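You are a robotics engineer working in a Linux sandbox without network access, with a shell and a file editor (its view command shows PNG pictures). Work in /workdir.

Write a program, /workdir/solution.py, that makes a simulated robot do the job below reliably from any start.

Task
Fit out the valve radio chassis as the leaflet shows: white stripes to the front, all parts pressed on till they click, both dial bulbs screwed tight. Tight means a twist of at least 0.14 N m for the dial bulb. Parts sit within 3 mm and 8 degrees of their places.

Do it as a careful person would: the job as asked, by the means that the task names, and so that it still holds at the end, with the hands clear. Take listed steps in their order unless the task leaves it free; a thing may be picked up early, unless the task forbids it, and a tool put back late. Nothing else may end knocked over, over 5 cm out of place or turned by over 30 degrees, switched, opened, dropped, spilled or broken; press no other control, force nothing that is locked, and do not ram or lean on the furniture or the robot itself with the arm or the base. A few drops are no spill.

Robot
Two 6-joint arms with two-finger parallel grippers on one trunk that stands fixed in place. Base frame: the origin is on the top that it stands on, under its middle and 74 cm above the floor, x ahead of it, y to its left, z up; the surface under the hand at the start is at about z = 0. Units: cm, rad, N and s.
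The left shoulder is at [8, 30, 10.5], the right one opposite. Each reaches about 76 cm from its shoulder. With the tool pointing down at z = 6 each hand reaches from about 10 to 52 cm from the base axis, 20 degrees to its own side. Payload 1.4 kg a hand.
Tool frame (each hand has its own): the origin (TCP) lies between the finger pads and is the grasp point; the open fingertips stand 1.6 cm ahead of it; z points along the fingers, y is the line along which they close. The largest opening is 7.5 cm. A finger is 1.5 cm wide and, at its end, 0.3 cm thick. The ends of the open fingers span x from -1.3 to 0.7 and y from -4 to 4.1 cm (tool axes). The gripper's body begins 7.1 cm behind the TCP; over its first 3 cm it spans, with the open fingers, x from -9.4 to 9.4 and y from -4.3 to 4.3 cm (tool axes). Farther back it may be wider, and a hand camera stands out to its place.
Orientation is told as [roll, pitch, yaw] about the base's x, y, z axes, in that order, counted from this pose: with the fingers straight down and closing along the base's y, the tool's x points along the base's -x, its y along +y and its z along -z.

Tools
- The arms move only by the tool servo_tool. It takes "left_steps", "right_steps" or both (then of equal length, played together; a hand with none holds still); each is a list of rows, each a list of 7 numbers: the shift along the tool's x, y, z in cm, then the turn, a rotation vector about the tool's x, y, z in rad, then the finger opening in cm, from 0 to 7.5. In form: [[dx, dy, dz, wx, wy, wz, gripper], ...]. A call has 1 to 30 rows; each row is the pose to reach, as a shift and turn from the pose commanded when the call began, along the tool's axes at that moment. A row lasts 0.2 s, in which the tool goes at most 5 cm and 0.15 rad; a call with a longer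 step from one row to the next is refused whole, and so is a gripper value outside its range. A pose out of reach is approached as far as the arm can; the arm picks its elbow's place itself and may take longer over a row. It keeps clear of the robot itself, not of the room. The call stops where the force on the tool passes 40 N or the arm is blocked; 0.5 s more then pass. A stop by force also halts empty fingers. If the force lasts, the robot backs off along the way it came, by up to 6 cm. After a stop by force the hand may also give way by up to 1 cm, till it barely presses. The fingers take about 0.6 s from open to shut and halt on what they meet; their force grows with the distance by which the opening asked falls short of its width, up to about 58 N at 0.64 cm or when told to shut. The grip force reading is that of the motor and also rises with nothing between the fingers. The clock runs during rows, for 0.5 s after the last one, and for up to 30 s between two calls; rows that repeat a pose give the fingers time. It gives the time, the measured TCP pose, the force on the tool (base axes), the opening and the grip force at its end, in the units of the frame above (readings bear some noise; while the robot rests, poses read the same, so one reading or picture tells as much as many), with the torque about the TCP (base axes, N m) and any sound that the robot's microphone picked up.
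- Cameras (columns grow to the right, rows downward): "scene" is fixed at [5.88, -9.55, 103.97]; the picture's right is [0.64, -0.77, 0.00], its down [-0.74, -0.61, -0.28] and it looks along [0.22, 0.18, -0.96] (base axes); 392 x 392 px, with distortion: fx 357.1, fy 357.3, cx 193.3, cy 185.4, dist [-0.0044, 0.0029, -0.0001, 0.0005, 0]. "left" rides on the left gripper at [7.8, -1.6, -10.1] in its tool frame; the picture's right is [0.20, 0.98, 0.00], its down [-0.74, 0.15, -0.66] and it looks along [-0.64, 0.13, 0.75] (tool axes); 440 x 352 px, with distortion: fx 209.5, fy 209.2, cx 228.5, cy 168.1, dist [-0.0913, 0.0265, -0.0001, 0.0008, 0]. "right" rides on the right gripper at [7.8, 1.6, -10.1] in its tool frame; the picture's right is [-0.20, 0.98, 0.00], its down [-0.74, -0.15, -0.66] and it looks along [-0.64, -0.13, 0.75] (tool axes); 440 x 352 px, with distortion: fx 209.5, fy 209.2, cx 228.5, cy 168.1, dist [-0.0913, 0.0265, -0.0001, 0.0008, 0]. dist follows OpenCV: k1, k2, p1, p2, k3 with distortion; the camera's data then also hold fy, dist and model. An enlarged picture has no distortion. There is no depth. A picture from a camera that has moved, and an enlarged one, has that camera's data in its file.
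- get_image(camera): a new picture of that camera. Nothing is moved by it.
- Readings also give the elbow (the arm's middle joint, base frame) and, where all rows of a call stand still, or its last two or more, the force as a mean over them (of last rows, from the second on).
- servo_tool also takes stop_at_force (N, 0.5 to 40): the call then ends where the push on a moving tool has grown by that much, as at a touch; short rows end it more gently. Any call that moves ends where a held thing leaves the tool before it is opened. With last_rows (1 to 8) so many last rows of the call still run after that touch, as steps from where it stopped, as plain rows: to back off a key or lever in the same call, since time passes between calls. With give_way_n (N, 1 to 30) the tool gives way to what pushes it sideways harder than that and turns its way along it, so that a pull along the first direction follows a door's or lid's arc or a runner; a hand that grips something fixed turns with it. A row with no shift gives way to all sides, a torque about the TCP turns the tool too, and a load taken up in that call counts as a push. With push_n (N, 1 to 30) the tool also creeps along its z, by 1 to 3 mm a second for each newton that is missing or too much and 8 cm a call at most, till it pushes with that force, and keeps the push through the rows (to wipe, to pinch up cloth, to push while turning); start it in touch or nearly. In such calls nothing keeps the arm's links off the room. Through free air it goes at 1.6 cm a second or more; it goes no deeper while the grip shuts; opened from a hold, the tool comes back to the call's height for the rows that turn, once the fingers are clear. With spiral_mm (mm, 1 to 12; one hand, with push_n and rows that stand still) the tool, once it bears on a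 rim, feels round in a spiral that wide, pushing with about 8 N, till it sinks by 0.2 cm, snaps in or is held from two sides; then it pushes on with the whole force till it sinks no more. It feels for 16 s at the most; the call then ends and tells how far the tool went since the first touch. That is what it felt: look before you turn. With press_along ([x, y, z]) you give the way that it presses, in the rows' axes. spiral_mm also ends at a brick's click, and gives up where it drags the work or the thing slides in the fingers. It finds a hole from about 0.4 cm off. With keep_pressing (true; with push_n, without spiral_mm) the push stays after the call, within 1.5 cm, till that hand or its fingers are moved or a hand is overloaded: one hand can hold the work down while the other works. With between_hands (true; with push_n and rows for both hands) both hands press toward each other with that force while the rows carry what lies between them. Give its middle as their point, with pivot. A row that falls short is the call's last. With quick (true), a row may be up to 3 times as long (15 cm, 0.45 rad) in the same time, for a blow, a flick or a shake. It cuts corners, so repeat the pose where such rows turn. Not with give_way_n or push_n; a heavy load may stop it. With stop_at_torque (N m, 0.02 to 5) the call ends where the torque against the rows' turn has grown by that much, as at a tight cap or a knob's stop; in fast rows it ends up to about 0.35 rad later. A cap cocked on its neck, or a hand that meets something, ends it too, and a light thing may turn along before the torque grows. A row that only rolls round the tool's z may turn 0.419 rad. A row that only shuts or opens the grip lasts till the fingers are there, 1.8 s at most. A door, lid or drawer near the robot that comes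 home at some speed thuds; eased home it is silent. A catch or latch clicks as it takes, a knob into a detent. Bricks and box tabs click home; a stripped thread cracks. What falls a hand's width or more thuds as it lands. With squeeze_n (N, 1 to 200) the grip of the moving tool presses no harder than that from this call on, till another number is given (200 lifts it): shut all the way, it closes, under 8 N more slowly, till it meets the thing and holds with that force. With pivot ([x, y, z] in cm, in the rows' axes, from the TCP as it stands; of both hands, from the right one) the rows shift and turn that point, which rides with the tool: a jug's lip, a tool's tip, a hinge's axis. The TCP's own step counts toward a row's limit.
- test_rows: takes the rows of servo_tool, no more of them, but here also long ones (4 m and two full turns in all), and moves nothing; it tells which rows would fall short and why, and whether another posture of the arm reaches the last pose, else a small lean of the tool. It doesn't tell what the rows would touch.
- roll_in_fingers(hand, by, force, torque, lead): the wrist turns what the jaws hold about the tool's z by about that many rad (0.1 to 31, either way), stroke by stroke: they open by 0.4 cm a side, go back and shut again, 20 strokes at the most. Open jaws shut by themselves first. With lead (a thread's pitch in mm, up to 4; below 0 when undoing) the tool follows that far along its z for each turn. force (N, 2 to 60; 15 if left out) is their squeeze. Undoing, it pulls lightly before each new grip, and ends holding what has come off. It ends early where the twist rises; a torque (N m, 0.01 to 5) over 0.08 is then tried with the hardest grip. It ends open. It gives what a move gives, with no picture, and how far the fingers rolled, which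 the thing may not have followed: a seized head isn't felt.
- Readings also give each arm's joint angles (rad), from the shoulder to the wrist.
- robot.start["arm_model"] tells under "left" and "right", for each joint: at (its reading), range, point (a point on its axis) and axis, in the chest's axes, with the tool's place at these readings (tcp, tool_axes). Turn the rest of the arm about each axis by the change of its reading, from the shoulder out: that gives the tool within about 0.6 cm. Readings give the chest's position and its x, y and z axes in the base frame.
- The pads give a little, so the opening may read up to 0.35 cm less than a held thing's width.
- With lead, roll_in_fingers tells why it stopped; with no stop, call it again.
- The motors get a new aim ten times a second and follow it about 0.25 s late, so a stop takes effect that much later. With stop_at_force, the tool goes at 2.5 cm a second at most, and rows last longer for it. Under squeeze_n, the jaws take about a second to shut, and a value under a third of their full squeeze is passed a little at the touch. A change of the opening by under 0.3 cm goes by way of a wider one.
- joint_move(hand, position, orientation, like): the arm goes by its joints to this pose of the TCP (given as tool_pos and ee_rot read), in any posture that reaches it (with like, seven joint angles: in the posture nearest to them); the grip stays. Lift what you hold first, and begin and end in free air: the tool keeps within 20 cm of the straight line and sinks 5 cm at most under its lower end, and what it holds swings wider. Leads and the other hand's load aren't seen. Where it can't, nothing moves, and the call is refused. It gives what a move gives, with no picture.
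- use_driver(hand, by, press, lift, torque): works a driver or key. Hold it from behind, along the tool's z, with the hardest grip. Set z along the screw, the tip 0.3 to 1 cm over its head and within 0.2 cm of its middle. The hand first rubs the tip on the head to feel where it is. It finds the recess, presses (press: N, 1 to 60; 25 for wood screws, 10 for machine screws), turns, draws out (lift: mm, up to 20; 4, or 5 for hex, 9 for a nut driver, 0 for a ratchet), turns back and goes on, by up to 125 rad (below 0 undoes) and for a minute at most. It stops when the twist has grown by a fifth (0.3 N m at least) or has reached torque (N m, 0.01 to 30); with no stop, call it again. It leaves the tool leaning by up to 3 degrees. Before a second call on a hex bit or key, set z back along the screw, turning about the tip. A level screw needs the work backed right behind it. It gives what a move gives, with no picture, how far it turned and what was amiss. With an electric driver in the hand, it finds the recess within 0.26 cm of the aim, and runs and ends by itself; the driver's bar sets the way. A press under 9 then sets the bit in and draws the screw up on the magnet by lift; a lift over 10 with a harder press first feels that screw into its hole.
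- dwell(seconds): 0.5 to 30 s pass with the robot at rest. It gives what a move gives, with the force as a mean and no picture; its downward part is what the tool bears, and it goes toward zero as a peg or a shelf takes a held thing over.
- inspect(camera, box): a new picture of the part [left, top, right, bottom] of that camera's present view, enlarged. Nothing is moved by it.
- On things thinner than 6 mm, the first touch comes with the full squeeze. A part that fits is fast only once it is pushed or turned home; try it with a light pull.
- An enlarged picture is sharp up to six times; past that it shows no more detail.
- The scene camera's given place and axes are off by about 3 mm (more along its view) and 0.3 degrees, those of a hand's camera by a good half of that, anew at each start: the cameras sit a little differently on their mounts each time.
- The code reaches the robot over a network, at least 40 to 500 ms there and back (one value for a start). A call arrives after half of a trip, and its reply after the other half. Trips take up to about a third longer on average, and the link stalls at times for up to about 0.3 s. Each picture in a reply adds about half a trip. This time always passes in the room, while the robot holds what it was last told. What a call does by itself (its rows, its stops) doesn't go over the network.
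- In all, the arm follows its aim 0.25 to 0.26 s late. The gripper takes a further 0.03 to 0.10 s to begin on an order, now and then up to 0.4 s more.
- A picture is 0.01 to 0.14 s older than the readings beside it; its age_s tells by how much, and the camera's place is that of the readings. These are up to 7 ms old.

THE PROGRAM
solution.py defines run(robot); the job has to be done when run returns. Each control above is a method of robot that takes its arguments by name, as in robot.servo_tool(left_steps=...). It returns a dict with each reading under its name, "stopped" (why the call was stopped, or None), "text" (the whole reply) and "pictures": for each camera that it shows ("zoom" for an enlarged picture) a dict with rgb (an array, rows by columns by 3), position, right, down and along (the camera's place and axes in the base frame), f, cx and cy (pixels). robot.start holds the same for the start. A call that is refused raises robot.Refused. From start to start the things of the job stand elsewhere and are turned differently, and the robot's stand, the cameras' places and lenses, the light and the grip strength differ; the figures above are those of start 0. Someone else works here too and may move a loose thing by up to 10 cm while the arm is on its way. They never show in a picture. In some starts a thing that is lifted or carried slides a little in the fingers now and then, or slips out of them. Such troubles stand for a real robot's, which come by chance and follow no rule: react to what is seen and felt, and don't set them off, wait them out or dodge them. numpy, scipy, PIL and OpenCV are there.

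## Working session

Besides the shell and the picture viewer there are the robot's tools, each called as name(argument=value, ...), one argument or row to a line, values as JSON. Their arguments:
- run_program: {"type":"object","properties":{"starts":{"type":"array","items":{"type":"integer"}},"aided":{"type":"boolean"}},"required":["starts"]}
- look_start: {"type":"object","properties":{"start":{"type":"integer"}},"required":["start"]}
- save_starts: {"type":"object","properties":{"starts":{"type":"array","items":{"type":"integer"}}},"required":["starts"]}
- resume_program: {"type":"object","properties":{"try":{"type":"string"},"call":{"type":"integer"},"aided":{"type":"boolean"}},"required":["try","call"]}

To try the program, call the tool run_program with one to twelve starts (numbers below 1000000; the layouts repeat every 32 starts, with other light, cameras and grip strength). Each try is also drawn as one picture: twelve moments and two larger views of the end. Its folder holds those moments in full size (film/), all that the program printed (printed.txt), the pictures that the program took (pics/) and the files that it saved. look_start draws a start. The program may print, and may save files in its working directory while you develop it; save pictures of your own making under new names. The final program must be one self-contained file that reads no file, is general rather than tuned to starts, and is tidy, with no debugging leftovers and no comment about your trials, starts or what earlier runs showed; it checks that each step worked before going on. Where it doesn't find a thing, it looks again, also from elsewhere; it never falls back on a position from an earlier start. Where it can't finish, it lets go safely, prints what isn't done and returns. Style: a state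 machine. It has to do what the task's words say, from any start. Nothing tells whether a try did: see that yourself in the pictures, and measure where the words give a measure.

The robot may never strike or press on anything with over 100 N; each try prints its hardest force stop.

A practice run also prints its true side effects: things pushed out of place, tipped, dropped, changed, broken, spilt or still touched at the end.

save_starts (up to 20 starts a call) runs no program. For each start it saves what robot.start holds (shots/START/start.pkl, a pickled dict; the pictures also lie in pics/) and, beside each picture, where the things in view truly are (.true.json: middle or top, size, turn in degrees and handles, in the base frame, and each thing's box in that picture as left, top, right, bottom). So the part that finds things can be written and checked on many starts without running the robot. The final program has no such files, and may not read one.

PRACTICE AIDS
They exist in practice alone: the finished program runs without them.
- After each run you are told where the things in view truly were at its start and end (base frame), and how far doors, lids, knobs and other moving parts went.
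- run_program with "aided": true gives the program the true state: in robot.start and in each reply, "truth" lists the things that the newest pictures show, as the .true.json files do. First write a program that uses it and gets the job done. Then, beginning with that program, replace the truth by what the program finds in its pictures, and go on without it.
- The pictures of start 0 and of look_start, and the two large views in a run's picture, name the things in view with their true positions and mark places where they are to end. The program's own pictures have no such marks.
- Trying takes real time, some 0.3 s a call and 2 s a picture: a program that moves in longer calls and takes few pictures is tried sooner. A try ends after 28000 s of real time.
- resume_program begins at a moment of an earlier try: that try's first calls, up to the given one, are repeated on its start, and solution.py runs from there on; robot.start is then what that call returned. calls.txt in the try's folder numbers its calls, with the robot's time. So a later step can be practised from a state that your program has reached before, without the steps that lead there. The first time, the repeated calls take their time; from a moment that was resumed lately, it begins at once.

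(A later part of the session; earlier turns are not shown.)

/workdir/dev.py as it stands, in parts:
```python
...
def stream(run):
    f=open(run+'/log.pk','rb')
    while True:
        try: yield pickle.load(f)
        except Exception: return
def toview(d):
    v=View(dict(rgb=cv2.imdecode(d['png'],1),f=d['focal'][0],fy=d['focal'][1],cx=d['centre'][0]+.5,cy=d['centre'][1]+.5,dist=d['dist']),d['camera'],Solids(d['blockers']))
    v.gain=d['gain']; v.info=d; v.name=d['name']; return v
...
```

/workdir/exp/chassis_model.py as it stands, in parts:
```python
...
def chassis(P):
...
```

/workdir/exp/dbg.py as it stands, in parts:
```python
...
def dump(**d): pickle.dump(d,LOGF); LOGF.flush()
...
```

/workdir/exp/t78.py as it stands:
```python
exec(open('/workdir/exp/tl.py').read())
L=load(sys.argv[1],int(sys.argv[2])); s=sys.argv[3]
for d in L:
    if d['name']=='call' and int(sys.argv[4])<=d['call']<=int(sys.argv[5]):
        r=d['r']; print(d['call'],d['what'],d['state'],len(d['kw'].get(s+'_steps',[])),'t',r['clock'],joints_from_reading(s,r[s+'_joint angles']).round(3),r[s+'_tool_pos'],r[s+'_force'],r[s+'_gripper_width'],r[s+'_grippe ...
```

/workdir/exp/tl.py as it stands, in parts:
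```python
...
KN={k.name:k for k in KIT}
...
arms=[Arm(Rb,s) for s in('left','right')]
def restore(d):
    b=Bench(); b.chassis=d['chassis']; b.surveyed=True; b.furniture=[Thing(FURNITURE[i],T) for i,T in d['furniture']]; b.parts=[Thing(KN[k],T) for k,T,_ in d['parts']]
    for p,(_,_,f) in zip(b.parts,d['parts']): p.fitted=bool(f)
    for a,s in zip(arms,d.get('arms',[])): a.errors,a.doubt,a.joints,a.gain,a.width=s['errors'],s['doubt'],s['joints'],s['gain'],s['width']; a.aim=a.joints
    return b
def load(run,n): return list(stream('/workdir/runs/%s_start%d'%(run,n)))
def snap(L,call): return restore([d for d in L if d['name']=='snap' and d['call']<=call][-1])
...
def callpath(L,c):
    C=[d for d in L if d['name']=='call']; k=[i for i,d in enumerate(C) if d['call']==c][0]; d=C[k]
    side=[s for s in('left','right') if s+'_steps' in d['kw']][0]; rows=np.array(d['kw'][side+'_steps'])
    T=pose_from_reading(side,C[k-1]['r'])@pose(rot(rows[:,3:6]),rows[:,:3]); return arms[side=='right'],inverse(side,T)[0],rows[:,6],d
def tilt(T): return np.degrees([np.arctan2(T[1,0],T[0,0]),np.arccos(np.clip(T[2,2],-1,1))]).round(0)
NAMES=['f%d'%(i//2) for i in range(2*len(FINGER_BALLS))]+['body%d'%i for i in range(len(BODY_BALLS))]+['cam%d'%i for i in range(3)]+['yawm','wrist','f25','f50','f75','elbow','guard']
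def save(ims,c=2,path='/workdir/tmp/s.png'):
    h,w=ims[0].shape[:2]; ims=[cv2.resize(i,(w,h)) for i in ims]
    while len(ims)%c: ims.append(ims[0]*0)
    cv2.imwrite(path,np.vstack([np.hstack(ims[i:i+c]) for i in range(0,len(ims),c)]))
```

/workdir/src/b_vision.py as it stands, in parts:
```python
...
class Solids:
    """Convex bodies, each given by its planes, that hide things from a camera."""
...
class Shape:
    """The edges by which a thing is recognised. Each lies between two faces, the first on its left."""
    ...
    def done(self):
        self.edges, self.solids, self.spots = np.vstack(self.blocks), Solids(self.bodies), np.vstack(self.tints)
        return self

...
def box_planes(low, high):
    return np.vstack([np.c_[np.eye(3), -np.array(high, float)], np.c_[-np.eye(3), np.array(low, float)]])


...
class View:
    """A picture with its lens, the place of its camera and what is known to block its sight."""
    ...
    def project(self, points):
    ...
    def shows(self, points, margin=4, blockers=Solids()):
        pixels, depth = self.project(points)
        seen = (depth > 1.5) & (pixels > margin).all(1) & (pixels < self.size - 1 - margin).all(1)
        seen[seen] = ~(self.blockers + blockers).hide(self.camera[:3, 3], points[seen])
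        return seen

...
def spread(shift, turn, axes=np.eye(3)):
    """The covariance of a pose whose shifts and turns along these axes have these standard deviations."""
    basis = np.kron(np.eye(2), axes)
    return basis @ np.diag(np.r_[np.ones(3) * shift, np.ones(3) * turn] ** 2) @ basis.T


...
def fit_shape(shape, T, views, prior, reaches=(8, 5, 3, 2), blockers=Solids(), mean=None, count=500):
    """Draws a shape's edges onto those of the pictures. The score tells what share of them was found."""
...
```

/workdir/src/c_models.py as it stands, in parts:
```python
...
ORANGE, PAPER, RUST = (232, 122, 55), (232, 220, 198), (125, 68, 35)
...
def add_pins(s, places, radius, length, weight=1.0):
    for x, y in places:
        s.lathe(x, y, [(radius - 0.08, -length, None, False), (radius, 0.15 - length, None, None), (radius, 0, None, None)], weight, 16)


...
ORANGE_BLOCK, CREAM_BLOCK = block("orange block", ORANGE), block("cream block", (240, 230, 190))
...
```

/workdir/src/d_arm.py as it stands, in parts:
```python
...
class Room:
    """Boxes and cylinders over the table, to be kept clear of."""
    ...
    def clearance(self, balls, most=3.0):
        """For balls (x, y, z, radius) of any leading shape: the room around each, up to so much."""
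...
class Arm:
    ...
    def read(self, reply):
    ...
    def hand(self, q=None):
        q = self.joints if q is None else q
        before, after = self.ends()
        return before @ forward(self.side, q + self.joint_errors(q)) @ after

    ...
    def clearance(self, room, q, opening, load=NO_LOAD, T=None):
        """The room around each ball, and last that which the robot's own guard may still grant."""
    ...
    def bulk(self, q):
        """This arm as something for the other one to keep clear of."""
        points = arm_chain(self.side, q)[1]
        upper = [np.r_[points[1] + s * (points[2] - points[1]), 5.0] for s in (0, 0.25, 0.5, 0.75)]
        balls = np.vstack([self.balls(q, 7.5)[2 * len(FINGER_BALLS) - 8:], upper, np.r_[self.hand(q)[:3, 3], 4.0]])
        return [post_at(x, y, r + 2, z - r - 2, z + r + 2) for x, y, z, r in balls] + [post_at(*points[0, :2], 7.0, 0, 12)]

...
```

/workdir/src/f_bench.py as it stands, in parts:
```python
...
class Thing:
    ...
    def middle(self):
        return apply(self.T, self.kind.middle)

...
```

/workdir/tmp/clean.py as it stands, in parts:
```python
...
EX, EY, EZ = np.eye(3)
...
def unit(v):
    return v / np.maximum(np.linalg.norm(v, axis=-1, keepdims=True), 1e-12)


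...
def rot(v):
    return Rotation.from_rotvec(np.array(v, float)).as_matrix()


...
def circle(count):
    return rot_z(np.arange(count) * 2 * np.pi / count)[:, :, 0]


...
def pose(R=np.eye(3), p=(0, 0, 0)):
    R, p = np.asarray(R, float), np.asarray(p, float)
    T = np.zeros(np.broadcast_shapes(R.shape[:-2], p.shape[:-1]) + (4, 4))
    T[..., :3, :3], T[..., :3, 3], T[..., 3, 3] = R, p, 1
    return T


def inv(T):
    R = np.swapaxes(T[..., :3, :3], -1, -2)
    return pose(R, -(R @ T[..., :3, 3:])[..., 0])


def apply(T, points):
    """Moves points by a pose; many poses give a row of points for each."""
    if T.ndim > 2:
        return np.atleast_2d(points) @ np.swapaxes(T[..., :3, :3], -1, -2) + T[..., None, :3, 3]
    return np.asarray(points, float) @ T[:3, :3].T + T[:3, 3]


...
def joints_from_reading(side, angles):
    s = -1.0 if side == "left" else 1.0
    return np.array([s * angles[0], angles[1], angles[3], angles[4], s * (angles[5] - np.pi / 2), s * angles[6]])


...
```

```bash
cd /workdir && ls tmp/bench*.pk | wc -l; cat exp/t41.py; cat exp/t72.py; cat sub.py
```

```text
18
exec(open('/workdir/dev.py').read()); load_src()
KINDS={k.name:k for k in KIT}
class Rb: start=pickle.load(open('/workdir/shots/0/start.pkl','rb'))
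arms=[Arm(Rb,s) for s in('left','right')]
def restore(d):
    b=Bench(); b.chassis=d['chassis']; b.surveyed=True; b.furniture=[Thing(FURNITURE[i],T) for i,T in d['furniture']]; b.parts=[Thing(KINDS[k],T) for k,T,_ in d['parts']]; return b
def level(T):
    if abs(T[2,2])<.9: return T@pose(rot_z(np.arctan2(-T[2,1],-T[2,0])))
    return T
def descr(kind,g):
    G=grips_on(kind).tools[g]; return ('%.0f' if g<len(grips_on(kind).exact) else 'rough%.0f')%(np.degrees(np.arccos(np.clip(-G[2,2],-1,1)))*np.sign(G[2,0]+1e-9))
if __name__=='__main__':
  for n in map(int,sys.argv[1:]):
    b=restore(pickle.load(open(f'tmp/bench{n}.pk','rb'))); rng=np.random.default_rng(n); out=[]; t00=time.process_time()
    for kind,place in [x for s in STEPS for x in s]:
        loose=[p for p in b.parts if p.kind is kind and not p.fitted]
        if not loose: out.append(kind.name+' missing'); continue
        p=loose[0]; seat=b.chassis@pose(p=place); log=''
        if kind.turns==24: p.T=level(p.T)
        if kind.turns==1: p.T=p.T@pose(rot_z(rng.uniform(0,6.3))) if p.T[2,2]>.7 else level(p.T)
        for hop in range(5):
            p.stripe_seen=p.T[2,2]>.7; t=time.process_time()
            rooms={a:Room(b.bulk(p)+o.bulk(o.parking)) for a,o in(arms,arms[::-1])}
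            pl=Plan(p,seat,b,rooms); pk=pl.picks()
            if not pk: log+=' FAIL starts %d seats %d'%(len(pl.starts.key),len(pl.seats.key)); break
            a,g=pk[0]; goal,final,plank=pl.goals(a,g)[0]; p.T=goal
            log+=' [%s %s c%.1f%s]'%(a.side[0],descr(kind,g),pl.costs.min(),'' if final else '>%s%.0f,%.0f'%('slot' if plank else '',*goal[:2,3]))
            if final: break
        p.T=seat; p.fitted=True
        if hop or 'FAIL' in log or pl.costs.min()>3.2 or len(sys.argv)==2: out.append(kind.name[:3]+kind.name[-3:]+log)
    print(n,'%.0fs'%(time.process_time()-t00),*out,sep='\n   ' if len(sys.argv)==2 else ' | ',flush=True)
exec(open('/workdir/exp/tl.py').read())
def rooms(b,part): return {a:Room(b.bulk(part)+o.bulk(o.parking)) for a,o in zip(arms,arms[::-1])}
for n in map(int,sys.argv[2:]):
    L=load(sys.argv[1],n); b=restore([d for d in L if d['name']=='snap'][1])
    seats={}
    for st in STEPS:
        for k,p in st: seats.setdefault(k,[]).append(p)
    for knobs in (0,1):
        for p in b.parts:
            if p.kind is BULB or (knobs and 'knob' in p.kind.name):
                if not p.fitted: p.T=b.chassis@pose(p=seats[p.kind].pop(0)); p.fitted=True
        for p in b.parts:
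            if 'block' in p.kind.name:
                P=Plan(p,b.chassis@pose(p=seats[p.kind][0]),b,rooms(b,p)); g=P.grips
                lean=lambda H,m: sorted({(('L','R')[a],int(round(np.degrees(np.arccos(-g.tools[k][2,2]))))) for a,k in zip(H.arm[m],H.grip[m]) if k<len(g.exact) and abs(g.tools[k][1,1])>.9 and -g.tools[k][2,2]<.8})
                print(n,'knobs' if knobs else '',p.kind.name,p.T[:2,3].round(0),'cost %.1f'%P.cost,'seat',lean(P.seats,P.seats.cost<9))
                if P.stops: up=P.stops.places[P.stops.place,2,2]>.7; print('      holes',lean(P.stops,up),'lying',lean(P.stops,~up&(P.stops.cost<9))[::1][:20].__len__())
def sub(path, old, new, count=1):
    path = path if '/' in path else [f for f in __import__('glob').glob('/workdir/src/*.py') if f.split('/')[-1].startswith(path)][0]
    s=open(path).read()
    assert s.count(old)>=1, (path, old)
    assert count!=1 or s.count(old)==1, ('many',path, old)
    open(path,'w').write(s.replace(old,new))
def redo(path, name, new):
    "replaces the def of that name"
    import re,glob
    path=[f for f in glob.glob('/workdir/src/*.py') if f.split('/')[-1].startswith(path)][0]
    s=open(path).read(); m=list(re.finditer(r'^( *)def %s\('%name,s,re.M)); assert len(m)==1,(name,len(m)); m=m[0]
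    e=re.compile(r'\n\n+(?= {0,%d}\S)'%len(m.group(1))).search(s,m.start()); end=e.start() if e else len(s.rstrip('\n'))
    open(path,'w').write(s[:m.start()]+new.strip('\n')+s[end:])
```

```bash
cd /workdir && grep -n "^GRIP" runs/022_start17/out.txt | awk '$(NF-4)>425 && $(NF-4)<440'; python exp/t78.py 022 17 left 430 440 | cut -c1-170;  python exp/t78.py 022 17 right 438 440 | cut -c1-170; grep -A3 "^GRIP.*call 43[0-9]" runs/022_start17/out.txt; ./lg 022 3 555 600 'learn|sight_load|best' | cut -c1-220 | head -30
```

```text
417:GRIP cream block t924 call 428 view 69 cpu 122
430 servo_tool grip 0 t 926.7 [ 1.101 -0.496  1.499  1.005 -0.002 -0.   ] [18.11, 53.88, 37.71] [0.8, 0.0, -0.4] 7.5 0.2 
431 servo_tool grip 0 t 927.5 [ 1.101 -0.496  1.499  1.005 -0.    -0.   ] [18.11, 53.88, 37.71] [1.1, 0.2, 0.2] 7.5 0.1 
432 servo_tool grip 0 t 929.0 [ 1.101 -0.496  1.499  1.005 -0.    -0.   ] [18.1, 53.88, 37.72] [0.7, 0.5, 0.6] 7.5 0.0 
433 servo_tool grip 0 t 930.4 [ 1.101 -0.496  1.499  1.005 -0.    -0.   ] [18.11, 53.88, 37.72] [0.1, 0.3, 0.8] 7.5 0.2 
434 servo_tool grip 0 t 931.7 [ 1.101 -0.496  1.499  1.005 -0.    -0.   ] [18.11, 53.88, 37.72] [0.7, 1.0, -0.5] 7.5 0.1 
435 servo_tool grip 0 t 932.5 [ 1.101 -0.496  1.499  1.005 -0.    -0.   ] [18.11, 53.88, 37.72] [-0.1, -0.7, -0.1] 7.5 0.1 
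436 servo_tool grip 0 t 933.4 [ 1.101 -0.496  1.499  1.005 -0.    -0.   ] [18.11, 53.88, 37.72] [0.2, -0.1, 0.7] 7.5 0.0 
437 servo_tool grip 0 t 934.2 [ 1.101 -0.496  1.499  1.005 -0.    -0.   ] [18.11, 53.88, 37.73] [0.0, -0.1, 0.1] 7.5 0.1 
438 servo_tool grip 0 t 935.7 [ 1.101 -0.496  1.499  1.005 -0.    -0.   ] [18.11, 53.88, 37.73] [-0.9, 0.3, 0.4] 7.5 0.1 
439 servo_tool grip 0 t 937.9 [ 1.101 -0.496  1.499  1.005 -0.    -0.   ] [18.11, 53.88, 37.73] [0.4, 0.4, -0.8] 7.5 0.0 
440 servo_tool carry 0 t 942.7 [ 1.101 -0.496  1.499  1.005 -0.    -0.   ] [18.11, 53.88, 37.74] [0.5, 0.9, -0.9] 7.5 0.1 
438 servo_tool grip 3 t 935.7 [ 1.014  0.173  2.44   0.983 -0.655  0.871] [2.24, -11.85, 2.98] [2.4, -2.0, 16.6] 3.09 56.8 
439 servo_tool grip 8 t 937.9 [ 1.014  0.126  2.414  1.042 -0.649  0.873] [2.39, -11.67, 4.27] [1.0, 0.2, -1.8] 3.09 57.4 
440 servo_tool carry 19 t 942.7 [1.031 0.197 1.944 0.44  0.639 0.874] [33.1, 1.26, 7.44] [0.3, -0.4, 1.9] 0.0 39.4 
 plan brown knob cost 2.20 stops 437 0
APPROACH t564 c229 v37
 sight_thing 0.32 n234 s1.4 view 38
 thing brown knob True [21.46 -10.49 1.88] [-0.02 0.08]
 pick left 46 of 1104 z [0. -0. -1.]
GRIP t577 c232 v38
 down [-0.01 -0.01 -0.07 -0.06 -0.04 -0.09] [1.6 -2.7 1.2]
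 grip (0.0,) 2.48
 lifted F [-0.2 1.2 -1.1]
CARRY t590 c242 v38
 ! 596.2 ['stops so far: 1, the hardest at 40 N', 'stopped in row 27 (left hand): the force on the tool passed its limit at 40 N (the readings are from after the stop); the commanded pose is
 ## Mishap('stopped in row 27 (left hand): the force on the tool passed its limit at 40 N (the readings are from after the stop); the commanded pose is now the measured one')
RECOVER t596 c243 v38
 ! 597.2 ['stops so far: 1, the hardest at 40 N']
 ! 598.9 ['stops so far: 1, the hardest at 40 N']
CARRY t599 c245 v38
 ! 603.9 ['stops so far: 1, the hardest at 40 N']
 ! 604.8 ['stops so far: 1, the hardest at 40 N']
 goal False None [43.46 25.42 0. ] [30. 0.] q [-0.1 0.6 1.39 1.11 0.01 -0.06]
```

```bash
cd /workdir && python exp/t78.py 022 17 right 429 438 | cut -c1-170; sed -n 405,424p runs/022_start17/out.txt | cut -c1-150; cat > exp/t81.py <<'E'
exec(open('/workdir/exp/tl.py').read())
L=load('022',3); b=snap(L,243); a,q,w,d=callpath(L,243); print(d['r']['left_force'],d['r']['left_torque'],joints_from_reading('left',d['r']['left_joint angles']))
o=arms[1]; knob=[p for p in b.parts if np.linalg.norm(p.T[:2,3]-(21.46,-10.49))<1.5][0]
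R=Room(b.bulk(knob)+o.bulk(o.parking))
for k in range(0,len(q),2):
    g=a.clearance(R,q[k],2.5); print(k,q[k].round(2),a.hand(q[k])[:3,3].round(1),NAMES[g.argmin()],g.min().round(1))
print(b.chassis[:3,3],[(t.kind.name,t.T[:2,3].round(0),tilt(t.T)[0]) for t in b.furniture])
E
python exp/t81.py
```

```text
429 servo_tool grip 3 t 925.8 [ 1.011  0.049  2.379  1.154 -0.622  0.88 ] [2.5, -12.17, 6.35] [-0.9, -0.4, 0.1] 4.07 0.1 
430 servo_tool grip 1 t 926.7 [ 1.014  0.061  2.379  1.155 -0.627  0.88 ] [2.37, -12.18, 6.28] [0.4, -0.4, 0.3] 4.07 0.1 
431 servo_tool grip 1 t 927.5 [ 1.012  0.061  2.379  1.162 -0.632  0.878] [2.31, -12.22, 6.4] [-0.1, -1.2, 0.4] 4.07 0.0 
432 servo_tool grip 4 t 929.0 [ 1.014  0.106  2.407  1.087 -0.636  0.866] [2.27, -12.21, 4.86] [0.3, -0.7, 0.7] 4.07 0.0 
433 servo_tool grip 4 t 930.4 [ 1.018  0.147  2.438  1.014 -0.636  0.873] [2.2, -12.28, 3.37] [0.2, 0.4, 0.7] 4.07 0.0 
434 servo_tool grip 3 t 931.7 [ 1.016  0.166  2.44   0.993 -0.637  0.873] [2.25, -12.17, 2.95] [1.0, -1.6, 8.9] 4.06 0.0 
435 servo_tool grip 1 t 932.5 [ 1.016  0.168  2.442  0.993 -0.639  0.873] [2.23, -12.16, 2.94] [0.6, -3.3, 12.1] 4.03 0.1 
436 servo_tool grip 1 t 933.4 [ 1.014  0.169  2.442  0.991 -0.646  0.873] [2.19, -12.1, 2.98] [1.8, -3.4, 16.0] 4.02 0.0 
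437 servo_tool grip 1 t 934.2 [ 1.012  0.171  2.442  0.988 -0.648  0.869] [2.22, -12.05, 2.96] [2.8, -4.3, 18.5] 4.02 0.1 
438 servo_tool grip 3 t 935.7 [ 1.014  0.173  2.44   0.983 -0.655  0.871] [2.24, -11.85, 2.98] [2.4, -2.0, 16.6] 3.09 56.8 
      learn 0.55 n372 s0.4 [ 0.02 -0.01  0.03 -0.35 -0.26  0.01]
    thing cream block True [  0.7  -13.04   0.93] [-35.66  89.43]
PLAN cream block t906 call 422 view 68 cpu 119
    plan cream block cost 5.25 stops 1599 301
APPROACH cream block t906 call 422 view 68 cpu 121
      no route left [ 1.1  -0.49  1.5   1.01 -0.   -0.  ] [-1.31  0.81  1.28  1.26  0.73 -1.25]
      no route left [ 1.1  -0.49  1.5   1.01 -0.   -0.  ] [-1.31  0.81  1.29  1.25  0.73 -1.26]
    allowed True 0.5 [ 1.02  0.15  2.46  0.95 -0.63  0.89]
      search sight_thing 0.64 n282 s1.4 view 69
      learn 0.64 n282 s1.4 [-0.08 -0.05  0.05 -0.94  1.36  0.13]
    thing cream block True [  0.66 -13.06   0.96] [-118.52   90.69]
    pick right 220 of 736 z [-0.68 -0.02 -0.73]
GRIP cream block t924 call 428 view 69 cpu 122
    down [-0.08  0.05  0.51  0.38  0.79 -0.28] [ 2.8 -4.3 18.5]
    grip (0.0,) 3.09
    lifted F [ 1.   0.2 -1.8]
CARRY cream block t938 call 439 view 69 cpu 122
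      ! 943.5 ['stopped (right hand): the held thing left the tool; the commanded pose is now the measured one']
    goal False board [34.61  0.04  1.99] [0.2  0.04] q [1.03 0.19 1.94 0.44 0.64 0.87]
INSERT cream block t944 call 441 view 69 cpu 123
[0.1, -0.1, 2.4] [0.08, 0.01, -0.01] [ 0.737  0.227  1.84   1.037 -0.009 -0.003]
0 [-1.14  0.82  0.9   1.39  0.02 -0.57] [ 21.4 -10.4   6.5] f2 2.9
2 [-1.03  0.75  0.86  1.41  0.02 -0.54] [26.2 -8.6 10.2] f0 3.0
4 [-0.84  0.66  0.91  1.33  0.01 -0.48] [33.5 -4.5 12.9] f0 2.2
6 [-0.66  0.57  0.96  1.26  0.01 -0.42] [39.8  1.1 15.7] f0 3.0
8 [-0.47  0.48  1.01  1.19  0.   -0.37] [44.7  7.9 18.5] f0 3.0
10 [-0.29  0.38  1.06  1.11 -0.   -0.31] [48.1 15.6 21.5] f0 3.0
12 [-0.11  0.29  1.11  1.04 -0.01 -0.25] [49.7 23.8 24.5] f0 3.0
14 [ 0.07  0.2   1.16  0.97 -0.02 -0.19] [49.5 32.1 27.5] f0 3.0
16 [ 0.26  0.1   1.21  0.9  -0.02 -0.13] [47.5 40.2 30.6] f0 3.0
18 [ 0.38  0.13  1.34  0.96 -0.02 -0.1 ] [43.9 44.4 23.8] f0 3.0
20 [ 0.5   0.15  1.49  1.02 -0.02 -0.06] [38.6 47.5 17.5] f0 3.0
22 [ 0.64  0.18  1.64  1.09 -0.02 -0.03] [32.1 48.9 12. ] f0 3.0
24 [ 0.74  0.22  1.82  1.08 -0.02  0.  ] [26.6 48.6  6.8] f0 3.0
26 [ 0.74  0.26  1.92  0.94 -0.02  0.01] [26.5 48.6  3.2] f0 1.6
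[28.063 11.862 -0.   ] [('leaflet', array([53., 12.]), np.float64(-0.0)), ('leaflet', array([ 53., -50.]), np.float64(0.0)), ('board', array([ 34., -14.]), np.float64(0.0)), ('rack', array([35., 37.]), np.float64(0.0)), ('tray', array([ 28., -31.]), np.float64(-0.0)), ('speaker basket', array([ 44., -31.]), np.float64(-7.0))]
```

```bash
cd /workdir && ls runs/022_start3/ runs/022_start3/film | head -40; python exp/t78.py 022 3 left 242 246 | cut -c1-190; cat > exp/t82.py <<'E'
exec(open('/workdir/exp/tl.py').read())
L=load('022',3); P=np.array([[26.5,48.6,0.]]); ims=[]
for d in L:
    if 'png' in d and d['n']<45:
        v=toview(d)
        if v.shows(P,20)[0]:
            im=v.rgb[...,::-1].copy(); u=v.project(P)[0][0].astype(int); cv2.circle(im,tuple(map(int,u)),5,(0,0,255),1); cv2.putText(im,str(d['n']),(5,20),0,.6,(0,0,255),2); ims.append(im)
print(len(ims)); save(ims[:4],2)
E
python exp/t82.py
```

```text
runs/022_start3/:
calls.txt
film
film.png
log.pk
out.txt
pics
printed.txt
solution.py

runs/022_start3/film:
00_0s.png
01_35s.png
02_104s.png
03_192s.png
04_304s.png
05_431s.png
06_669s.png
07_936s.png
08_1151s.png
09_1345s.png
10_1660s.png
11_1908s.png
242 servo_tool grip 7 t 589.7 [-1.147  0.815  0.942  1.34   0.016 -0.576] [21.56, -11.0, 5.84] [-0.2, 1.2, -1.1] 2.48 50.1 
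243 servo_tool carry 27 t 596.2 [ 0.737  0.227  1.84   1.037 -0.009 -0.003] [27.3, 49.48, 5.68] [0.1, -0.1, 2.4] 2.48 49.7 stopped in row 27 (left hand): the force on the tool passed 
244 servo_tool recover 2 t 597.2 [ 0.737  0.227  1.84   1.037 -0.009 -0.003] [27.31, 49.48, 5.68] [-0.2, -0.3, 1.1] 2.48 50.3 
245 servo_tool recover 5 t 598.9 [ 0.735  0.222  1.78   1.121 -0.009 -0.005] [27.18, 49.28, 7.4] [0.3, 0.6, -1.1] 2.48 50.4 
246 servo_tool carry 19 t 603.9 [-0.103  0.604  1.386  1.108  0.011 -0.059] [44.24, 25.61, 3.56] [2.1, 1.3, 2.0] 2.48 50.1 
5
```

View /workdir/tmp/s.png

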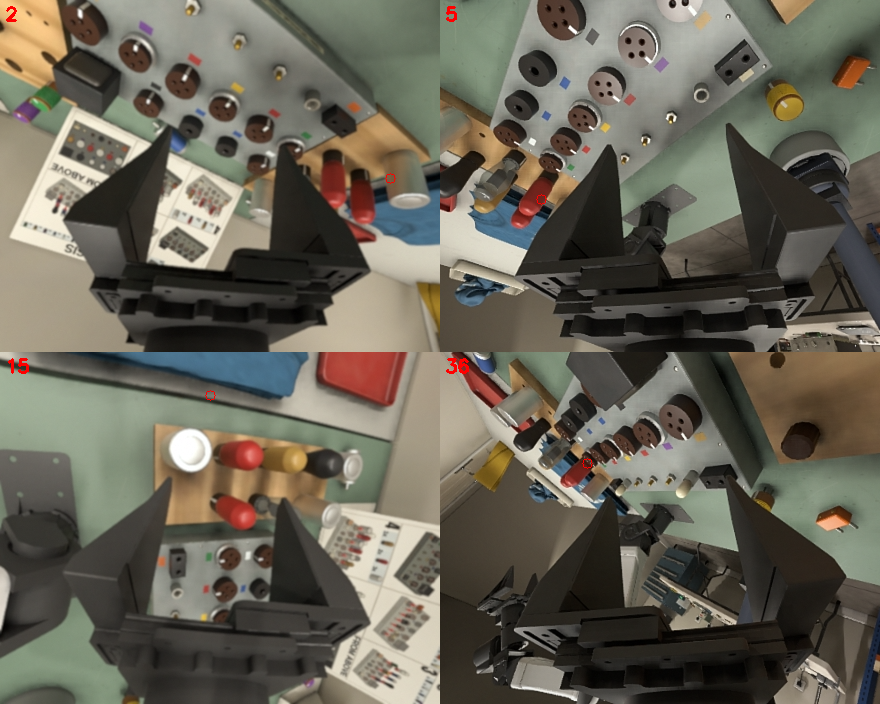

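```bash
cd /workdir && cat > exp/t83.py <<'E'
exec(open('/workdir/exp/tl.py').read())
import glob,os,re
for r in sorted(glob.glob('runs/0[12]*_start*')):
    n=int(r.split('start')[-1])%32
    if r<'runs/017' or not os.path.exists(r+'/log.pk'): continue
    for d in stream(r+'/log.pk'):
        if d['name']=='snap' and d.get('state')=='choose':
            if len(d['parts'])==20 and 'arms' in d and not any(p[2] for p in d['parts']) and all(p[0] in KN for p in d['parts']): pickle.dump(d,open('tmp/bench%d.pk'%n,'wb'))
            break
for f in sorted(glob.glob('tmp/bench*.pk'),key=lambda f:int(f[9:-3])):
    b=restore(pickle.load(open(f,'rb'))); M=np.array([p.middle() for p in b.parts]); loc=apply(inv(b.chassis),M); low=M[:,2]<1.7+0*M[:,0]
    print(f[9:-3],b.chassis[:2,3].round(0),tilt(b.chassis)[0],len(b.parts),'y',loc[:,1].min().round(0),loc[:,1].max().round(0),'x',M[:,0].min().round(0),M[:,0].max().round(0),end=' | ')
E
python exp/t83.py; cat svall.sh; cat exp/sv.py | head -30; ls shots | tr '\n' ' '
```

```text
(python exp/sv.py 017_start0 017_start5 021_start{0,1,2,3,4} > tmp/o1.txt 2>&1 & python exp/sv.py 021_start{5,6,7,8,9,10,12} > tmp/o2.txt 2>&1; wait); cat tmp/o1.txt tmp/o2.txt
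"""sv.py RUN_start ... : redo the survey's detection offline"""
exec(open('/workdir/exp/tl.py').read())
TN={'clear glass valve':'clear valve','blue capacitor':'capacitor','brown fluted knob':'brown knob'}
def tname(t):
    n=TN.get(t['name'],t['name'])
    return 'black knob' if 'knob' in n and 'black' in n else 'brown knob' if 'knob' in n else 'orange block' if 'fuse' in n else 'cream block' if 'voltage' in n else n
def prep(run):
    L=list(stream('/workdir/runs/'+run)); S=[d for d in L if d['name']=='snap'][0]; b=restore(S); b.parts=[]
    V=[toview(d) for d in L if 'png' in d and d['name'] in('calibrate','survey')]
    for v in V: v.gain=S['arms'][v.info['side']=='right']['gain']
    return L,b,V,start_truth(int(run.split('start')[-1]),V)
def judge(b,truth):
    s=[]
    for p in b.parts:
        same=[t for t in truth if tname(t)==p.kind.name]; m=apply(p.T,(0,0,(p.kind.top-p.kind.tail)/2))
        d=min([np.linalg.norm((np.array(t['centre'])-m)[:2]) for t in same],default=99)
        flag='' if d<1.6 else '?' if len(same)<KIT.count(p.kind) else '!!'
        s.append('%s%s%s %.2f'%(flag,''.join(w[:3] for w in p.kind.name.split()),'' if p.upright() else '_',getattr(p,'score',0))+(' %s'%m[:2].round(0) if flag=='!!' else ''))
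    return ' '.join(s)+'  MISSING %s'%[k.name for k in set(KIT) if b.missing(k)]
if __name__=='__main__':
    _c=confirm; SC={}
    def confirm(*a):
        f=_c(*a); SC[f.T.tobytes()]=f.score; return f
    import dev
    for run in sys.argv[1:]:
        L,b,V,truth=prep(run); t=time.time(); old=b.furniture; b.furniture=[]
        for k in FURNITURE: b.furniture.append(Thing(k,seek_furniture(k,V,b)))
        print('  moved',[(f.kind.name,difference(f.T,o.T)[[0,1,5]].round(2)) for f,o in zip(b.furniture,old) if np.abs(difference(f.T,o.T)).max()>.4],'%.0fs'%(time.time()-t)); seek_parts(V,b)
        for p in b.parts: p.score=SC.get(p.T.tobytes(),0)
        print(run,'%.0fs'%(time.time()-t),judge(b,truth),flush=True)
0 1 10 12 13 14 15 16 17 18 19 2 20 21 22 23 24 26 27 28 29 3 30 31 4 5 6 7 8 9 Traceback (most recent call last):
  File "/workdir/exp/t83.py", line 6, in <module>
    for d in stream(r+'/log.pk'):
             ~~~~~~^^^^^^^^^^^^^
  File "<string>", line 92, in stream
NotADirectoryError: [Errno 20] Not a directory: 'runs/017_start0/log.pk/log.pk'
```

```bash
cd /workdir && sed -i "s#stream(r+'/log.pk')#stream(r)#" exp/t83.py && python exp/t83.py; echo; python - <<'E'
import json,glob,numpy as np
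out=[]
for n in range(32):
    T={}
    for f in glob.glob('/workdir/shots/%d/**/*.true.json'%n,recursive=True):
        j=json.load(open(f)); j=j if isinstance(j,list) else j.get('things',j)
        for t in j: T[(t['name'],tuple(np.round(t.get('centre',t.get('middle',[0,0,0])),0)))]=t
    c=[k[1] for k in T if 'chassis' in k[0]]
    if c: out.append('%d:(%d,%d)'%(n,c[0][0],c[0][1]))
print(*out)
E
```

```text
0 [30. 11.] 0.0 20 y -34.0 29.0 x 11.0 63.0 | 1 [30. 22.] -4.0 20 y -30.0 31.0 x 4.0 56.0 | 2 [29. 42.] -0.0 20 y -29.0 30.0 x 7.0 56.0 | 3 [28. 12.] -2.0 20 y -29.0 31.0 x 8.0 57.0 | 4 [24.  7.] 0.0 20 y -29.0 29.0 x 1.0 50.0 | 5 [30. 11.] -0.0 20 y -31.0 29.0 x 8.0 61.0 | 6 [25. 32.] -0.0 20 y -30.0 30.0 x 2.0 57.0 | 7 [29. 12.] 0.0 20 y -34.0 29.0 x 12.0 54.0 | 8 [29. 17.] 4.0 20 y -35.0 31.0 x 19.0 64.0 | 9 [30. 12.] -0.0 20 y -35.0 30.0 x 6.0 60.0 | 10 [31. 33.] -2.0 20 y -30.0 30.0 x 10.0 59.0 | 12 [29. 17.] 0.0 20 y -29.0 29.0 x 7.0 57.0 | 13 [30. 12.] -1.0 20 y -29.0 30.0 x 9.0 65.0 | 14 [27. 42.] -0.0 10 y -24.0 31.0 x 8.0 46.0 | 15 [23. 18.] 1.0 20 y -29.0 31.0 x 4.0 57.0 | 16 [25. 14.] -1.0 20 y -29.0 30.0 x 13.0 60.0 | 17 [25. 21.] 2.0 20 y -34.0 30.0 x 17.0 56.0 | 18 [24. 36.] -1.0 20 y -29.0 30.0 x 4.0 53.0 | 
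0:(30,12) 1:(30,22) 2:(30,42) 3:(28,12) 4:(25,7) 5:(30,12) 6:(25,32) 7:(30,12) 8:(29,17) 9:(30,12) 10:(31,32) 12:(30,17) 13:(30,12) 14:(27,42) 15:(23,17) 16:(25,12) 17:(26,22) 18:(24,36) 19:(31,12) 20:(30,21) 21:(31,12) 22:(25,12) 23:(28,12) 24:(30,13) 26:(30,32) 27:(26,12) 28:(25,12) 29:(30,12) 30:(30,12) 31:(30,22)
```

```bash
cd /workdir && cat exp/t77.py; sed -n '/^class Fit/,$p' src/b_vision.py; grep -h "^    down" runs/02[12]_start*/out.txt | awk '{gsub(/[][]/," "); print $4}' | sort -g | awk '{a[NR]=$1} END{print NR, a[1], a[int(NR*.5)], a[int(NR*.9)], a[int(NR*.95)], a[NR-5],a[NR-4],a[NR-3],a[NR-2],a[NR-1],a[NR]}'
```

```text
exec(open('/workdir/exp/tl.py').read())
D=[]
for rgb,f,c,cam,bod,col,T,s,n,k in pickle.load(open('/workdir/tmp/blocks.pk','rb')):
    D.append((View(dict(rgb=rgb,f=f[0],fy=f[1],cx=c[0]+.5,cy=c[1]+.5),cam,Solids(bod)),col,T,s,n,k))
ims=[]; 
for v,col,T,s,n,k in [d for d in D if d[3]=='insert'][::3][:8]+[d for d in D if d[3]!='insert'][::14][:8]:
    sh=(ORANGE_BLOCK if col==ORANGE else CREAM_BLOCK).shape; f=fit_shape(sh,T,[v],spread(.2,.04),(10,8,5,3,2),count=300)
    im=overlay(v,[(sh,f.T)],2,count=200); c=(2*v.project(apply(T,(0,0,.6)))[0]).astype(int); c=np.clip(c,150,np.array(im.shape[1::-1])-150)
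    im=np.ascontiguousarray(im[c[1]-150:c[1]+150,c[0]-150:c[0]+150]); cv2.putText(im,'%d/%d %.2f %s'%(n,k,f.score,(difference(f.T,T)[:3]).round(2)),(2,12),0,.45,(0,255,255)); ims.append(im)
save(ims,4)
class Fit:
    def __init__(self, T, information=np.zeros((6, 6)), score=0.0, count=0, surprise=0.0):
        self.T, self.information, self.score, self.count, self.surprise = T, information, score, count, surprise

    def merit(self):
        """The score, counting for less where few edges were in sight."""
        return self.score * np.sqrt(self.count)


def fit_shape(shape, T, views, prior, reaches=(8, 5, 3, 2), blockers=Solids(), mean=None, count=500):
    """Draws a shape's edges onto those of the pictures. The score tells what share of them was found."""
    mean = T if mean is None else mean
    stiffness = np.linalg.inv(prior)
    for reach in reaches:
        found, total, seen = [], 0.0, 0
        for view in views:
            index, along, tones, weights = shape.outline(view, T, blockers, count)
            if len(index):
                local, tangents = shape.points(index, along)
                pixels, normals = view.normals(apply(T, local), tangents @ T[:3, :3].T)
                offsets, clear = view.nearest_edges(pixels, normals, tones, reach)
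                found.append((view, local, pixels + offsets[:, None] * normals, normals, clear * weights))
                total, seen = total + weights.sum(), seen + len(index)
        if seen < 12:
            return Fit(T)
        for width in (max(0.6 * reach, 0.8), max(0.35 * reach, 0.6), max(0.2 * reach, 0.5)):
            information, pull, score = np.zeros((6, 6)), np.zeros(6), 0.0
            for view, local, targets, normals, weights in found:
                points = apply(T, local)
                pixels = view.project(points)[0]
                slope = ((view.project(points + 0.001 * np.eye(3)[:, None])[0] - pixels) * normals).sum(2).T * 1000
                rows = np.hstack([slope, np.cross(points - T[:3, 3], slope)])
                gaps = ((targets - pixels) * normals).sum(1)
                trust = weights / (1 + (gaps / width) ** 2) ** 2 / (6 * width ** 2)
                information += rows.T @ (rows * trust[:, None])
                pull += rows.T @ (trust * gaps)
                score += (weights * np.exp(-0.5 * (gaps / 0.9) ** 2)).sum()
            T = nudged(T, np.linalg.solve(information + stiffness, pull - stiffness @ difference(T, mean)))
    off = difference(T, mean)
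    return Fit(T, information, score / total, seen, float(np.sqrt(off @ stiffness @ off)))


def best_shifts(shape, T, view, reach, blockers=Solids(), count=300, keep=1):
    """The shifts in the picture, up to so many pixels, at which the shape's outline meets the most edges."""
    index, along, _, weights = shape.outline(view, T, blockers, count)
    if len(index) < 12:
        return []
    local, tangents = shape.points(index, along)
    pixels, normals = view.normals(apply(T, local), tangents @ T[:3, :3].T)
    direction = np.rint(np.arctan2(normals[:, 1], normals[:, 0]) * 8 / np.pi).astype(int) % 8
    maps, reach = view.edge_maps(), int(reach)
    total = np.zeros((2 * reach + 1, 2 * reach + 1), np.float32)
    for d, (x, y), weight in zip(direction, np.rint(pixels).astype(int), weights):
        x0, y0 = max(x - reach, 0), max(y - reach, 0)
        window = maps[d, y0:y + reach + 1, x0:x + reach + 1]
        top, left = y0 - y + reach, x0 - x + reach
        total[top:top + window.shape[0], left:left + window.shape[1]] += weight * window
    total = cv2.GaussianBlur(total / np.float32(weights.sum()), (0, 0), 1.0)
    ys, xs = np.nonzero(total >= cv2.dilate(total, np.ones((7, 7))))
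    order = np.argsort(-total[ys, xs])[:keep]
    middle = pixels.mean(0)
    return [(float(total[y, x]), middle, middle + (x - reach, y - reach)) for y, x in zip(ys[order], xs[order])]


def search_shape(shape, guesses, view, prior, reach, blockers=Solids(), mean=None, level=None, tries=3, count=500):
    """Fits a shape from the best of many guesses, each slid over the picture (on a level, if one is given)."""
    starts = []
    eye = view.camera[:3, 3]
    for T in guesses:
        for value, old, new in best_shifts(shape, T, view, reach, blockers, keep=2):
            if level is None:
                a, b = view.rays([old, new])
                turn = rot(np.cross(a, b))
                starts.append((value, pose(turn, eye - turn @ eye) @ T))
            else:
                a, b = view.on_level([old, new], level)
                starts.append((value, shifted(T, b - a)))
    starts.sort(key=lambda s: -s[0])
    fits = [fit_shape(shape, T, [view], prior, (6, 4, 3, 2), blockers, mean, count) for _, T in starts[:tries]]
    return max(fits, key=Fit.merit, default=Fit(guesses[0]))
205 -1.02 -0.04 0.06 0.08 0.24 0.3 0.31 0.51 0.52 0.83
```

```bash
cd /workdir && cat > exp/t84.py <<'E'
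exec(open('/workdir/exp/tl.py').read())
D=[]
for rgb,f,c,cam,bod,col,T,s,n,k in pickle.load(open('/workdir/tmp/blocks.pk','rb')):
    D.append((View(dict(rgb=rgb,f=f[0],fy=f[1],cx=c[0]+.5,cy=c[1]+.5),cam,Solids(bod)),col,T,s,n,k))
FL=pose(rot(np.pi*EX),(0,0,1.94)); last=None
for v,col,T,s,n,k in D:
    kind=ORANGE_BLOCK if col==ORANGE else CREAM_BLOCK
    f=fit_shape(kind.shape,T,[v],spread(.2,.04),(10,8,5,3,2),count=300)
    g=fit_shape(kind.shape,f.T@FL,[v],spread(.2,.04),(5,3,2),count=300); f=fit_shape(kind.shape,g.T@FL,[v],spread(.2,.04),(5,3,2),count=300)
    e=(f.T[:3,2]@unit(v.camera[:3,3]-f.T[:3,3]))
    if (n,col)!=last: print('\n',n,kind.name[:3],end=': '); last=(n,col)
    print('%s%d %.2f/%.2f'%(s[:3],k,f.score,g.score/max(f.score,.01)),end=', ')
E
python exp/t84.py | cut -c1-900
```

```text
 1 ora: app34 0.40/1.01, set35 0.58/0.89, set36 0.52/0.78, set37 0.34/0.88, app40 0.04/0.92, app48 0.62/0.89, set49 0.49/0.82, app52 0.62/0.78, set53 0.51/0.67, app56 0.71/0.85, ins57 0.51/0.61, ins58 0.53/0.69, app61 0.61/0.93, ins62 0.59/0.94, ins63 0.59/0.97, app67 0.68/0.94, ins68 0.56/0.82, ins69 0.55/0.85, 
 1 cre: app72 0.63/0.93, set73 0.67/0.69, set74 0.51/0.60, set75 0.53/0.61, app78 0.60/0.94, set79 0.61/0.58, app102 0.22/1.13, app105 0.15/1.19, app108 0.39/0.98, app111 0.39/0.99, app114 0.40/1.00, 
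 3 ora: app42 0.51/0.98, set43 0.56/0.94, set44 0.41/0.92, app47 0.52/1.02, set48 0.53/0.81, app51 0.51/1.00, set52 0.51/0.87, app55 0.51/1.01, set56 0.50/0.89, app59 0.48/0.96, set60 0.52/0.88, app63 0.51/1.02, set64 0.50/0.86, app67 0.52/0.98, set68 0.49/0.88, app71 0.43/0.94, set72 0.54/0.75, app75 0.51/1.01, set76 0.51/0.86, app79 0.46/0.97, set80 0.53/0.83, app83 0.51/1.02, set84 0.53/0.84, 
 3 cre: app87 0.66/0.91, set88 0.26/0.41, app91 0.78/0.81, set92 0.77/0.75, app95 0.62/0.92, ins96 0.51/0.85, ins97 0.44/0.66, app102 0.72/0.94, ins103 0.42/0.95, ins104 0.46/0.96, 
 5 cre: app48 0.02/0.92, app56 0.69/0.89, set57 0.12/0.23, app60 0.69/0.88, set61 0.63/0.73, app64 0.73/0.86, set65 0.71/0.73, app68 0.71/0.79, set69 0.63/0.78, app72 0.70/0.82, set73 0.68/0.77, app76 0.67/0.89, set77 0.66/0.81, app80 0.69/0.87, set81 0.63/0.85, app84 0.69/0.86, set85 0.70/0.79, app88 0.66/0.91, set89 0.60/0.72, app92 0.64/0.97, set93 0.56/0.75, 
 6 ora: app34 0.49/0.79, set35 0.55/0.63, app38 0.47/0.91, set39 0.57/0.87, 
 6 cre: app52 0.68/0.81, set53 0.29/0.42, app56 0.79/0.80, ins57 0.53/0.87, ins58 0.50/0.77, ins59 0.47/0.91, ins60 0.46/1.06, ins61 0.46/0.88, ins62 0.57/0.81, set63 0.63/0.61, app66 0.78/0.82, app69 0.78/0.85, ins70 0.58/0.86, ins71 0.55/0.79, 
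 13 cre: app48 0.57/0.89, set49 0.57/0.85, app52 0.71/0.79, set53 0.47/0.64, app56 0.55/0.94, set57 0.73/0.69, 
 16 ora: app40 0.40/0.95, set41 0.54/0.82, 
 16 cre: app102 0.68/0.90, set103 0.69/0.77, app122 0.35/0.97, app141 0.32/0.89, app144 0.24/0.86, app147 0.27/0.89, app150 0.15/0.84, app153 0.40/1.00, app156 0.29/1.17, 
 17 ora: app53 0.55/0.95, ins54 0.61/0.89, ins55 0.61/0.86, 
 17 cre: app65 0.60/1.02, set66 0.35/0.64, app69 0.70/0.88, app76 0.30/0.92, set77 0.23/1.20, app82 0.38/1.03, set83 0.33/1.05, app86 0.36/0.96, set87 0.39/0.86, app90 0.67/1.09, ins91 0.39/1.35, ins92 0.37/1.38, app96 0.74/1.07, ins97 0.56/1.23, ins98 0.57/1.25, app102 0.74/1.10, ins103 0.51/1.37, ins104 0.55/1.29, app108 0.64/1.07, ins109 0.35/1.55, ins110 0.37/1.48, app114 0.63/1.14, ins115 0.32/1.39, ins116 0.35/1.42, app120 0.61/1.13, set121 0.37/1.50, 
```

```bash
cd /workdir && sed -n '/^class Shape/,/def lathe/p' src/b_vision.py | head -30; sed -n '/def outline/,/^class /p' src/b_vision.py; cat > exp/t84.py <<'E'
exec(open('/workdir/exp/tl.py').read())
D=[]
for rgb,f,c,cam,bod,col,T,s,n,k in pickle.load(open('/workdir/tmp/blocks.pk','rb')):
    D.append((View(dict(rgb=rgb,f=f[0],fy=f[1],cx=c[0]+.5,cy=c[1]+.5),cam,Solids(bod)),col,T,s,n,k))
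FL=pose(rot(np.pi*EX),(0,0,1.94)); last=None
P=Shape(); add_pins(P,[(0,.95),(0,-.95)],.19,1.5); P.bodies.append(box_planes((-.8,-1.6,0),(.8,1.6,1.94))); P.done()
for v,col,T,s,n,k in D:
    kind=ORANGE_BLOCK if col==ORANGE else CREAM_BLOCK
    f=fit_shape(kind.shape,T,[v],spread(.2,.04),(10,8,5,3,2),count=300)
    if f.score<.3: continue
    a,b=[fit_shape(P,U,[v],spread(.07,.02),(5,3,2),count=100) for U in(f.T,f.T@FL)]
    if (n,col)!=last: print('\n',n,kind.name[:3],end=': '); last=(n,col)
    print('%s%d %.0f/%.0f'%(s[0],k,a.score*100 if a.count else -1,b.score*100 if b.count else -1),end=', ')
E
python exp/t84.py | cut -c1-700
```

```text
class Shape:
    """The edges by which a thing is recognised. Each lies between two faces, the first on its left."""

    def __init__(self):
        self.blocks, self.bodies, self.tints = [], [], [np.zeros((0, 9))]

    def add(self, a, b, first, second, colours, sharp, weight=1.0):
        both = colours[0] is not None and colours[1] is not None
        fields = (a, b, first, second, tone(colours[0]), -tone(colours[1]),
                  tone(colours[0], colours[1]) if both else tone(colours[0]) - tone(colours[1]), [float(sharp), weight])
        count = len(np.atleast_2d(a))
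        self.blocks.append(np.hstack([np.broadcast_to(f, (count, np.shape(f)[-1])) for f in fields]))

    def patch(self, corners, colour, ground, weight=1.0, sides=None):
        """A flat mark; its corners run anticlockwise as seen from outside."""
        corners = np.array(corners, float)
        normal = unit(np.cross(corners[1] - corners[0], corners[2] - corners[1]))
        sides = slice(None) if sides is None else list(sides)
        self.add(corners[sides], np.roll(corners, -1, 0)[sides], normal, normal, (colour, ground), True, weight)

    def label(self, x, y, z, length, width, colour, ground, weight=1.0):
        self.patch([(x + i * length / 2, y + j * width / 2, z) for i, j in ((-1, -1), (1, -1), (1, 1), (-1, 1))],
                   colour, ground, weight)

    def disc(self, x, y, z, radius, colour, ground, weight=1.0):
        self.patch(1.013 * radius * circle(16) + (x, y, z), colour, ground, weight)

    def lathe(self, x, y, profile, weight=1.0, sides=32, solid=True):
    def outline(self, view, T, blockers, count):
        """About so many visible points on the edges: edge numbers, places along them, tones and weights."""
        eye = apply(inv(T), view.camera[:3, 3])
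        e = self.edges
        towards = unit(eye - e[:, 0:3])
        first, second = (towards * e[:, 6:9]).sum(1), (towards * e[:, 9:12]).sum(1)
        crease = (first > 0.08) & (second > 0.08) & (e[:, 21] > 0)
        index = np.flatnonzero(crease | (first * second < 0))
        (a, depth_a), (b, depth_b) = view.project(apply(T, e[index, 0:3])), view.project(apply(T, e[index, 3:6]))
        near = (np.minimum(depth_a, depth_b) > 1.5) & (np.maximum(a, b) > 0).all(1) & (np.minimum(a, b) < view.size).all(1)
        index, length = index[near], np.minimum(np.linalg.norm(a - b, axis=1), 400)[near]
        length = length * np.minimum(e[index, 22], 1.0)
        reach = np.cumsum(length)
        marks = np.arange(0.5, reach[-1], max(reach[-1] / count, 1.5)) if len(reach) else np.zeros(0)
        slot = np.searchsorted(reach, marks)
        index, along = index[slot], 1 - (reach[slot] - marks) / length[slot]
        local = self.points(index, along)[0]
        seen = view.shows(apply(T, local), 4, blockers)
        seen[seen] = ~self.solids.hide(eye, local[seen])
        index, along = index[seen], along[seen]
        tones = np.where(crease[index, None], e[index, 18:21], np.where(first[index, None] > 0, e[index, 12:15], e[index, 15:18]))
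        return index, along, tones, np.maximum(e[index, 22], 1.0)

    def points(self, index, along):
        a, b = self.edges[index, 0:3], self.edges[index, 3:6]
        return a + along[:, None] * (b - a), unit(b - a)


def box_planes(low, high):
    return np.vstack([np.c_[np.eye(3), -np.array(high, float)], np.c_[-np.eye(3), np.array(low, float)]])


# ---------------------------------------------------------------- pictures
MAT, WOOD = (130, 143, 121), (215, 168, 112)


PALETTE = np.stack(np.meshgrid(*[np.arange(1.5, 256, 4, dtype=np.float32)] * 3, indexing="ij"), -1).reshape(-1, 3)


def colour_density(colour):
    """How likely each shade of the palette is on a surface of this colour: in shadow, in the light, or glossy."""
    colour, density = np.array(colour, float), 0.0
    for share, light, gloss in ((0.35, 0.5, 0), (0.45, 0.95, 0), (0.2, 0.85, 50)):
        mean = np.minimum(light * colour + gloss, 248)
        covariance = 0.16 ** 2 * np.outer(colour, colour) + (9 + 0.5 * gloss) ** 2 + (2.5 + mean.max() / 50) ** 2 * np.eye(3)
        root = np.linalg.inv(np.linalg.cholesky(covariance)).astype(np.float32)
        off = (PALETTE - mean.astype(np.float32)) @ root.T
        density = density + share * np.linalg.det(root) * (1 + np.einsum("ij,ij->i", off, off) / 8) ** -5.5
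    return density


GROUNDS = {colour: colour_density(colour) for colour in (MAT, WOOD)}


@lru_cache(None)
def likeness(colour):
    """For each shade of the palette: how much it speaks for this colour rather than for the ground, from 0 to 1."""
    own = colour_density(colour)
    return (own / (own + 6e-6 + 0.5 * sum(density for other, density in GROUNDS.items() if other != colour))).astype(np.float32)


def shades(pixels):
    r, g, b = np.moveaxis(np.minimum(pixels, 255).astype(np.int32) >> 2, -1, 0)
    return r << 12 | g << 6 | b


def sample(image, pixels):
    pixels = np.asarray(pixels, np.float32)
    return cv2.remap(image, pixels[..., 0], pixels[..., 1], cv2.INTER_LINEAR, borderMode=cv2.BORDER_REPLICATE)


class View:

 1 ora: a34 6/68, s35 15/-1, s36 27/-1, s37 13/-1, a48 72/3, s49 -1/6, a52 46/2, s53 39/2, a56 57/0, i57 75/1, i58 72/1, a61 -1/10, i62 -1/9, i63 3/13, a67 -1/13, i68 -1/9, i69 -1/9, 
 1 cre: a72 49/4, s73 57/8, s74 55/4, s75 47/5, a78 45/4, s79 71/3, a108 7/4, a111 2/3, a114 3/7, 
 3 ora: a42 70/3, s43 -1/7, s44 -1/7, a47 23/2, s48 51/4, a51 19/2, s52 48/4, a55 15/2, s56 51/3, a59 25/1, s60 43/4, a63 21/2, s64 36/4, a67 20/2, s68 48/3, a71 11/1, s72 51/4, a75 21/2, s76 46/4, a79 20/1, s80 57/4, a83 17/2, s84 58/5, 
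 3 cre: a87 28/0, a91 64/0, s92 70/1, a95 65/0, i96 75/21, i97 71/3, a102 -1/13, i103 -1/9, i104 -1/13, 
 5 cre: a56 35/1, a60 47/0, s61 57/4, a64 50/1, s65 59/4, a68 49/0, s69 56/1, a72 48/0, s73 55/3, a76 48/0, s77 52/3, a80 44/1, s81 53/3, a84 45/0, s85 52/4, a88 42/1, s89 53/2, a92 40/2, s93 54/1, 
 6 ora: a34 37/2, s35 65/5, a38 40/1, s39 54/4, 
 6 cre: a52 40/3, a56 76/4, i57 75/26, i58 72/13, i59 66/25, i60 1/13, i61 66/22, i62 74/14, s63 86/7, a66 71/1, a69 64/4, i70 78/21, i71 68/13, 
 13 cre: a48 50/1, s49 34/4, a52 49/1, s53 41/0, a56 31/4, s57 61/4, 
 16 ora: a40 53/5, s41 58/21, 
 16 cre: a102 62/5, s103 52/8, a122 3/1, a141 28/5, a153 0/2, 
 17 ora: a53 -1/9, i54 -1/15, i55 -1/13, 
 17 cre: a65 57/8, s66 -1/8, a69 38/2, a76 0/1, a82 0/3, s83 3/9, a86 2/1, s87 4/1, a90 -1/61, i91 0/34, i92 0/32, a96 -1/64, i97 -1/55, i98 -1/58, a102 0/65, i103 1/65, i104 5/57, a108 -1/38, i109 -1/54, i110 -1/57, a114 -1/35, i115 -1/38, i116 -1/39, a120 -1/54, s121 -1/52, 
```

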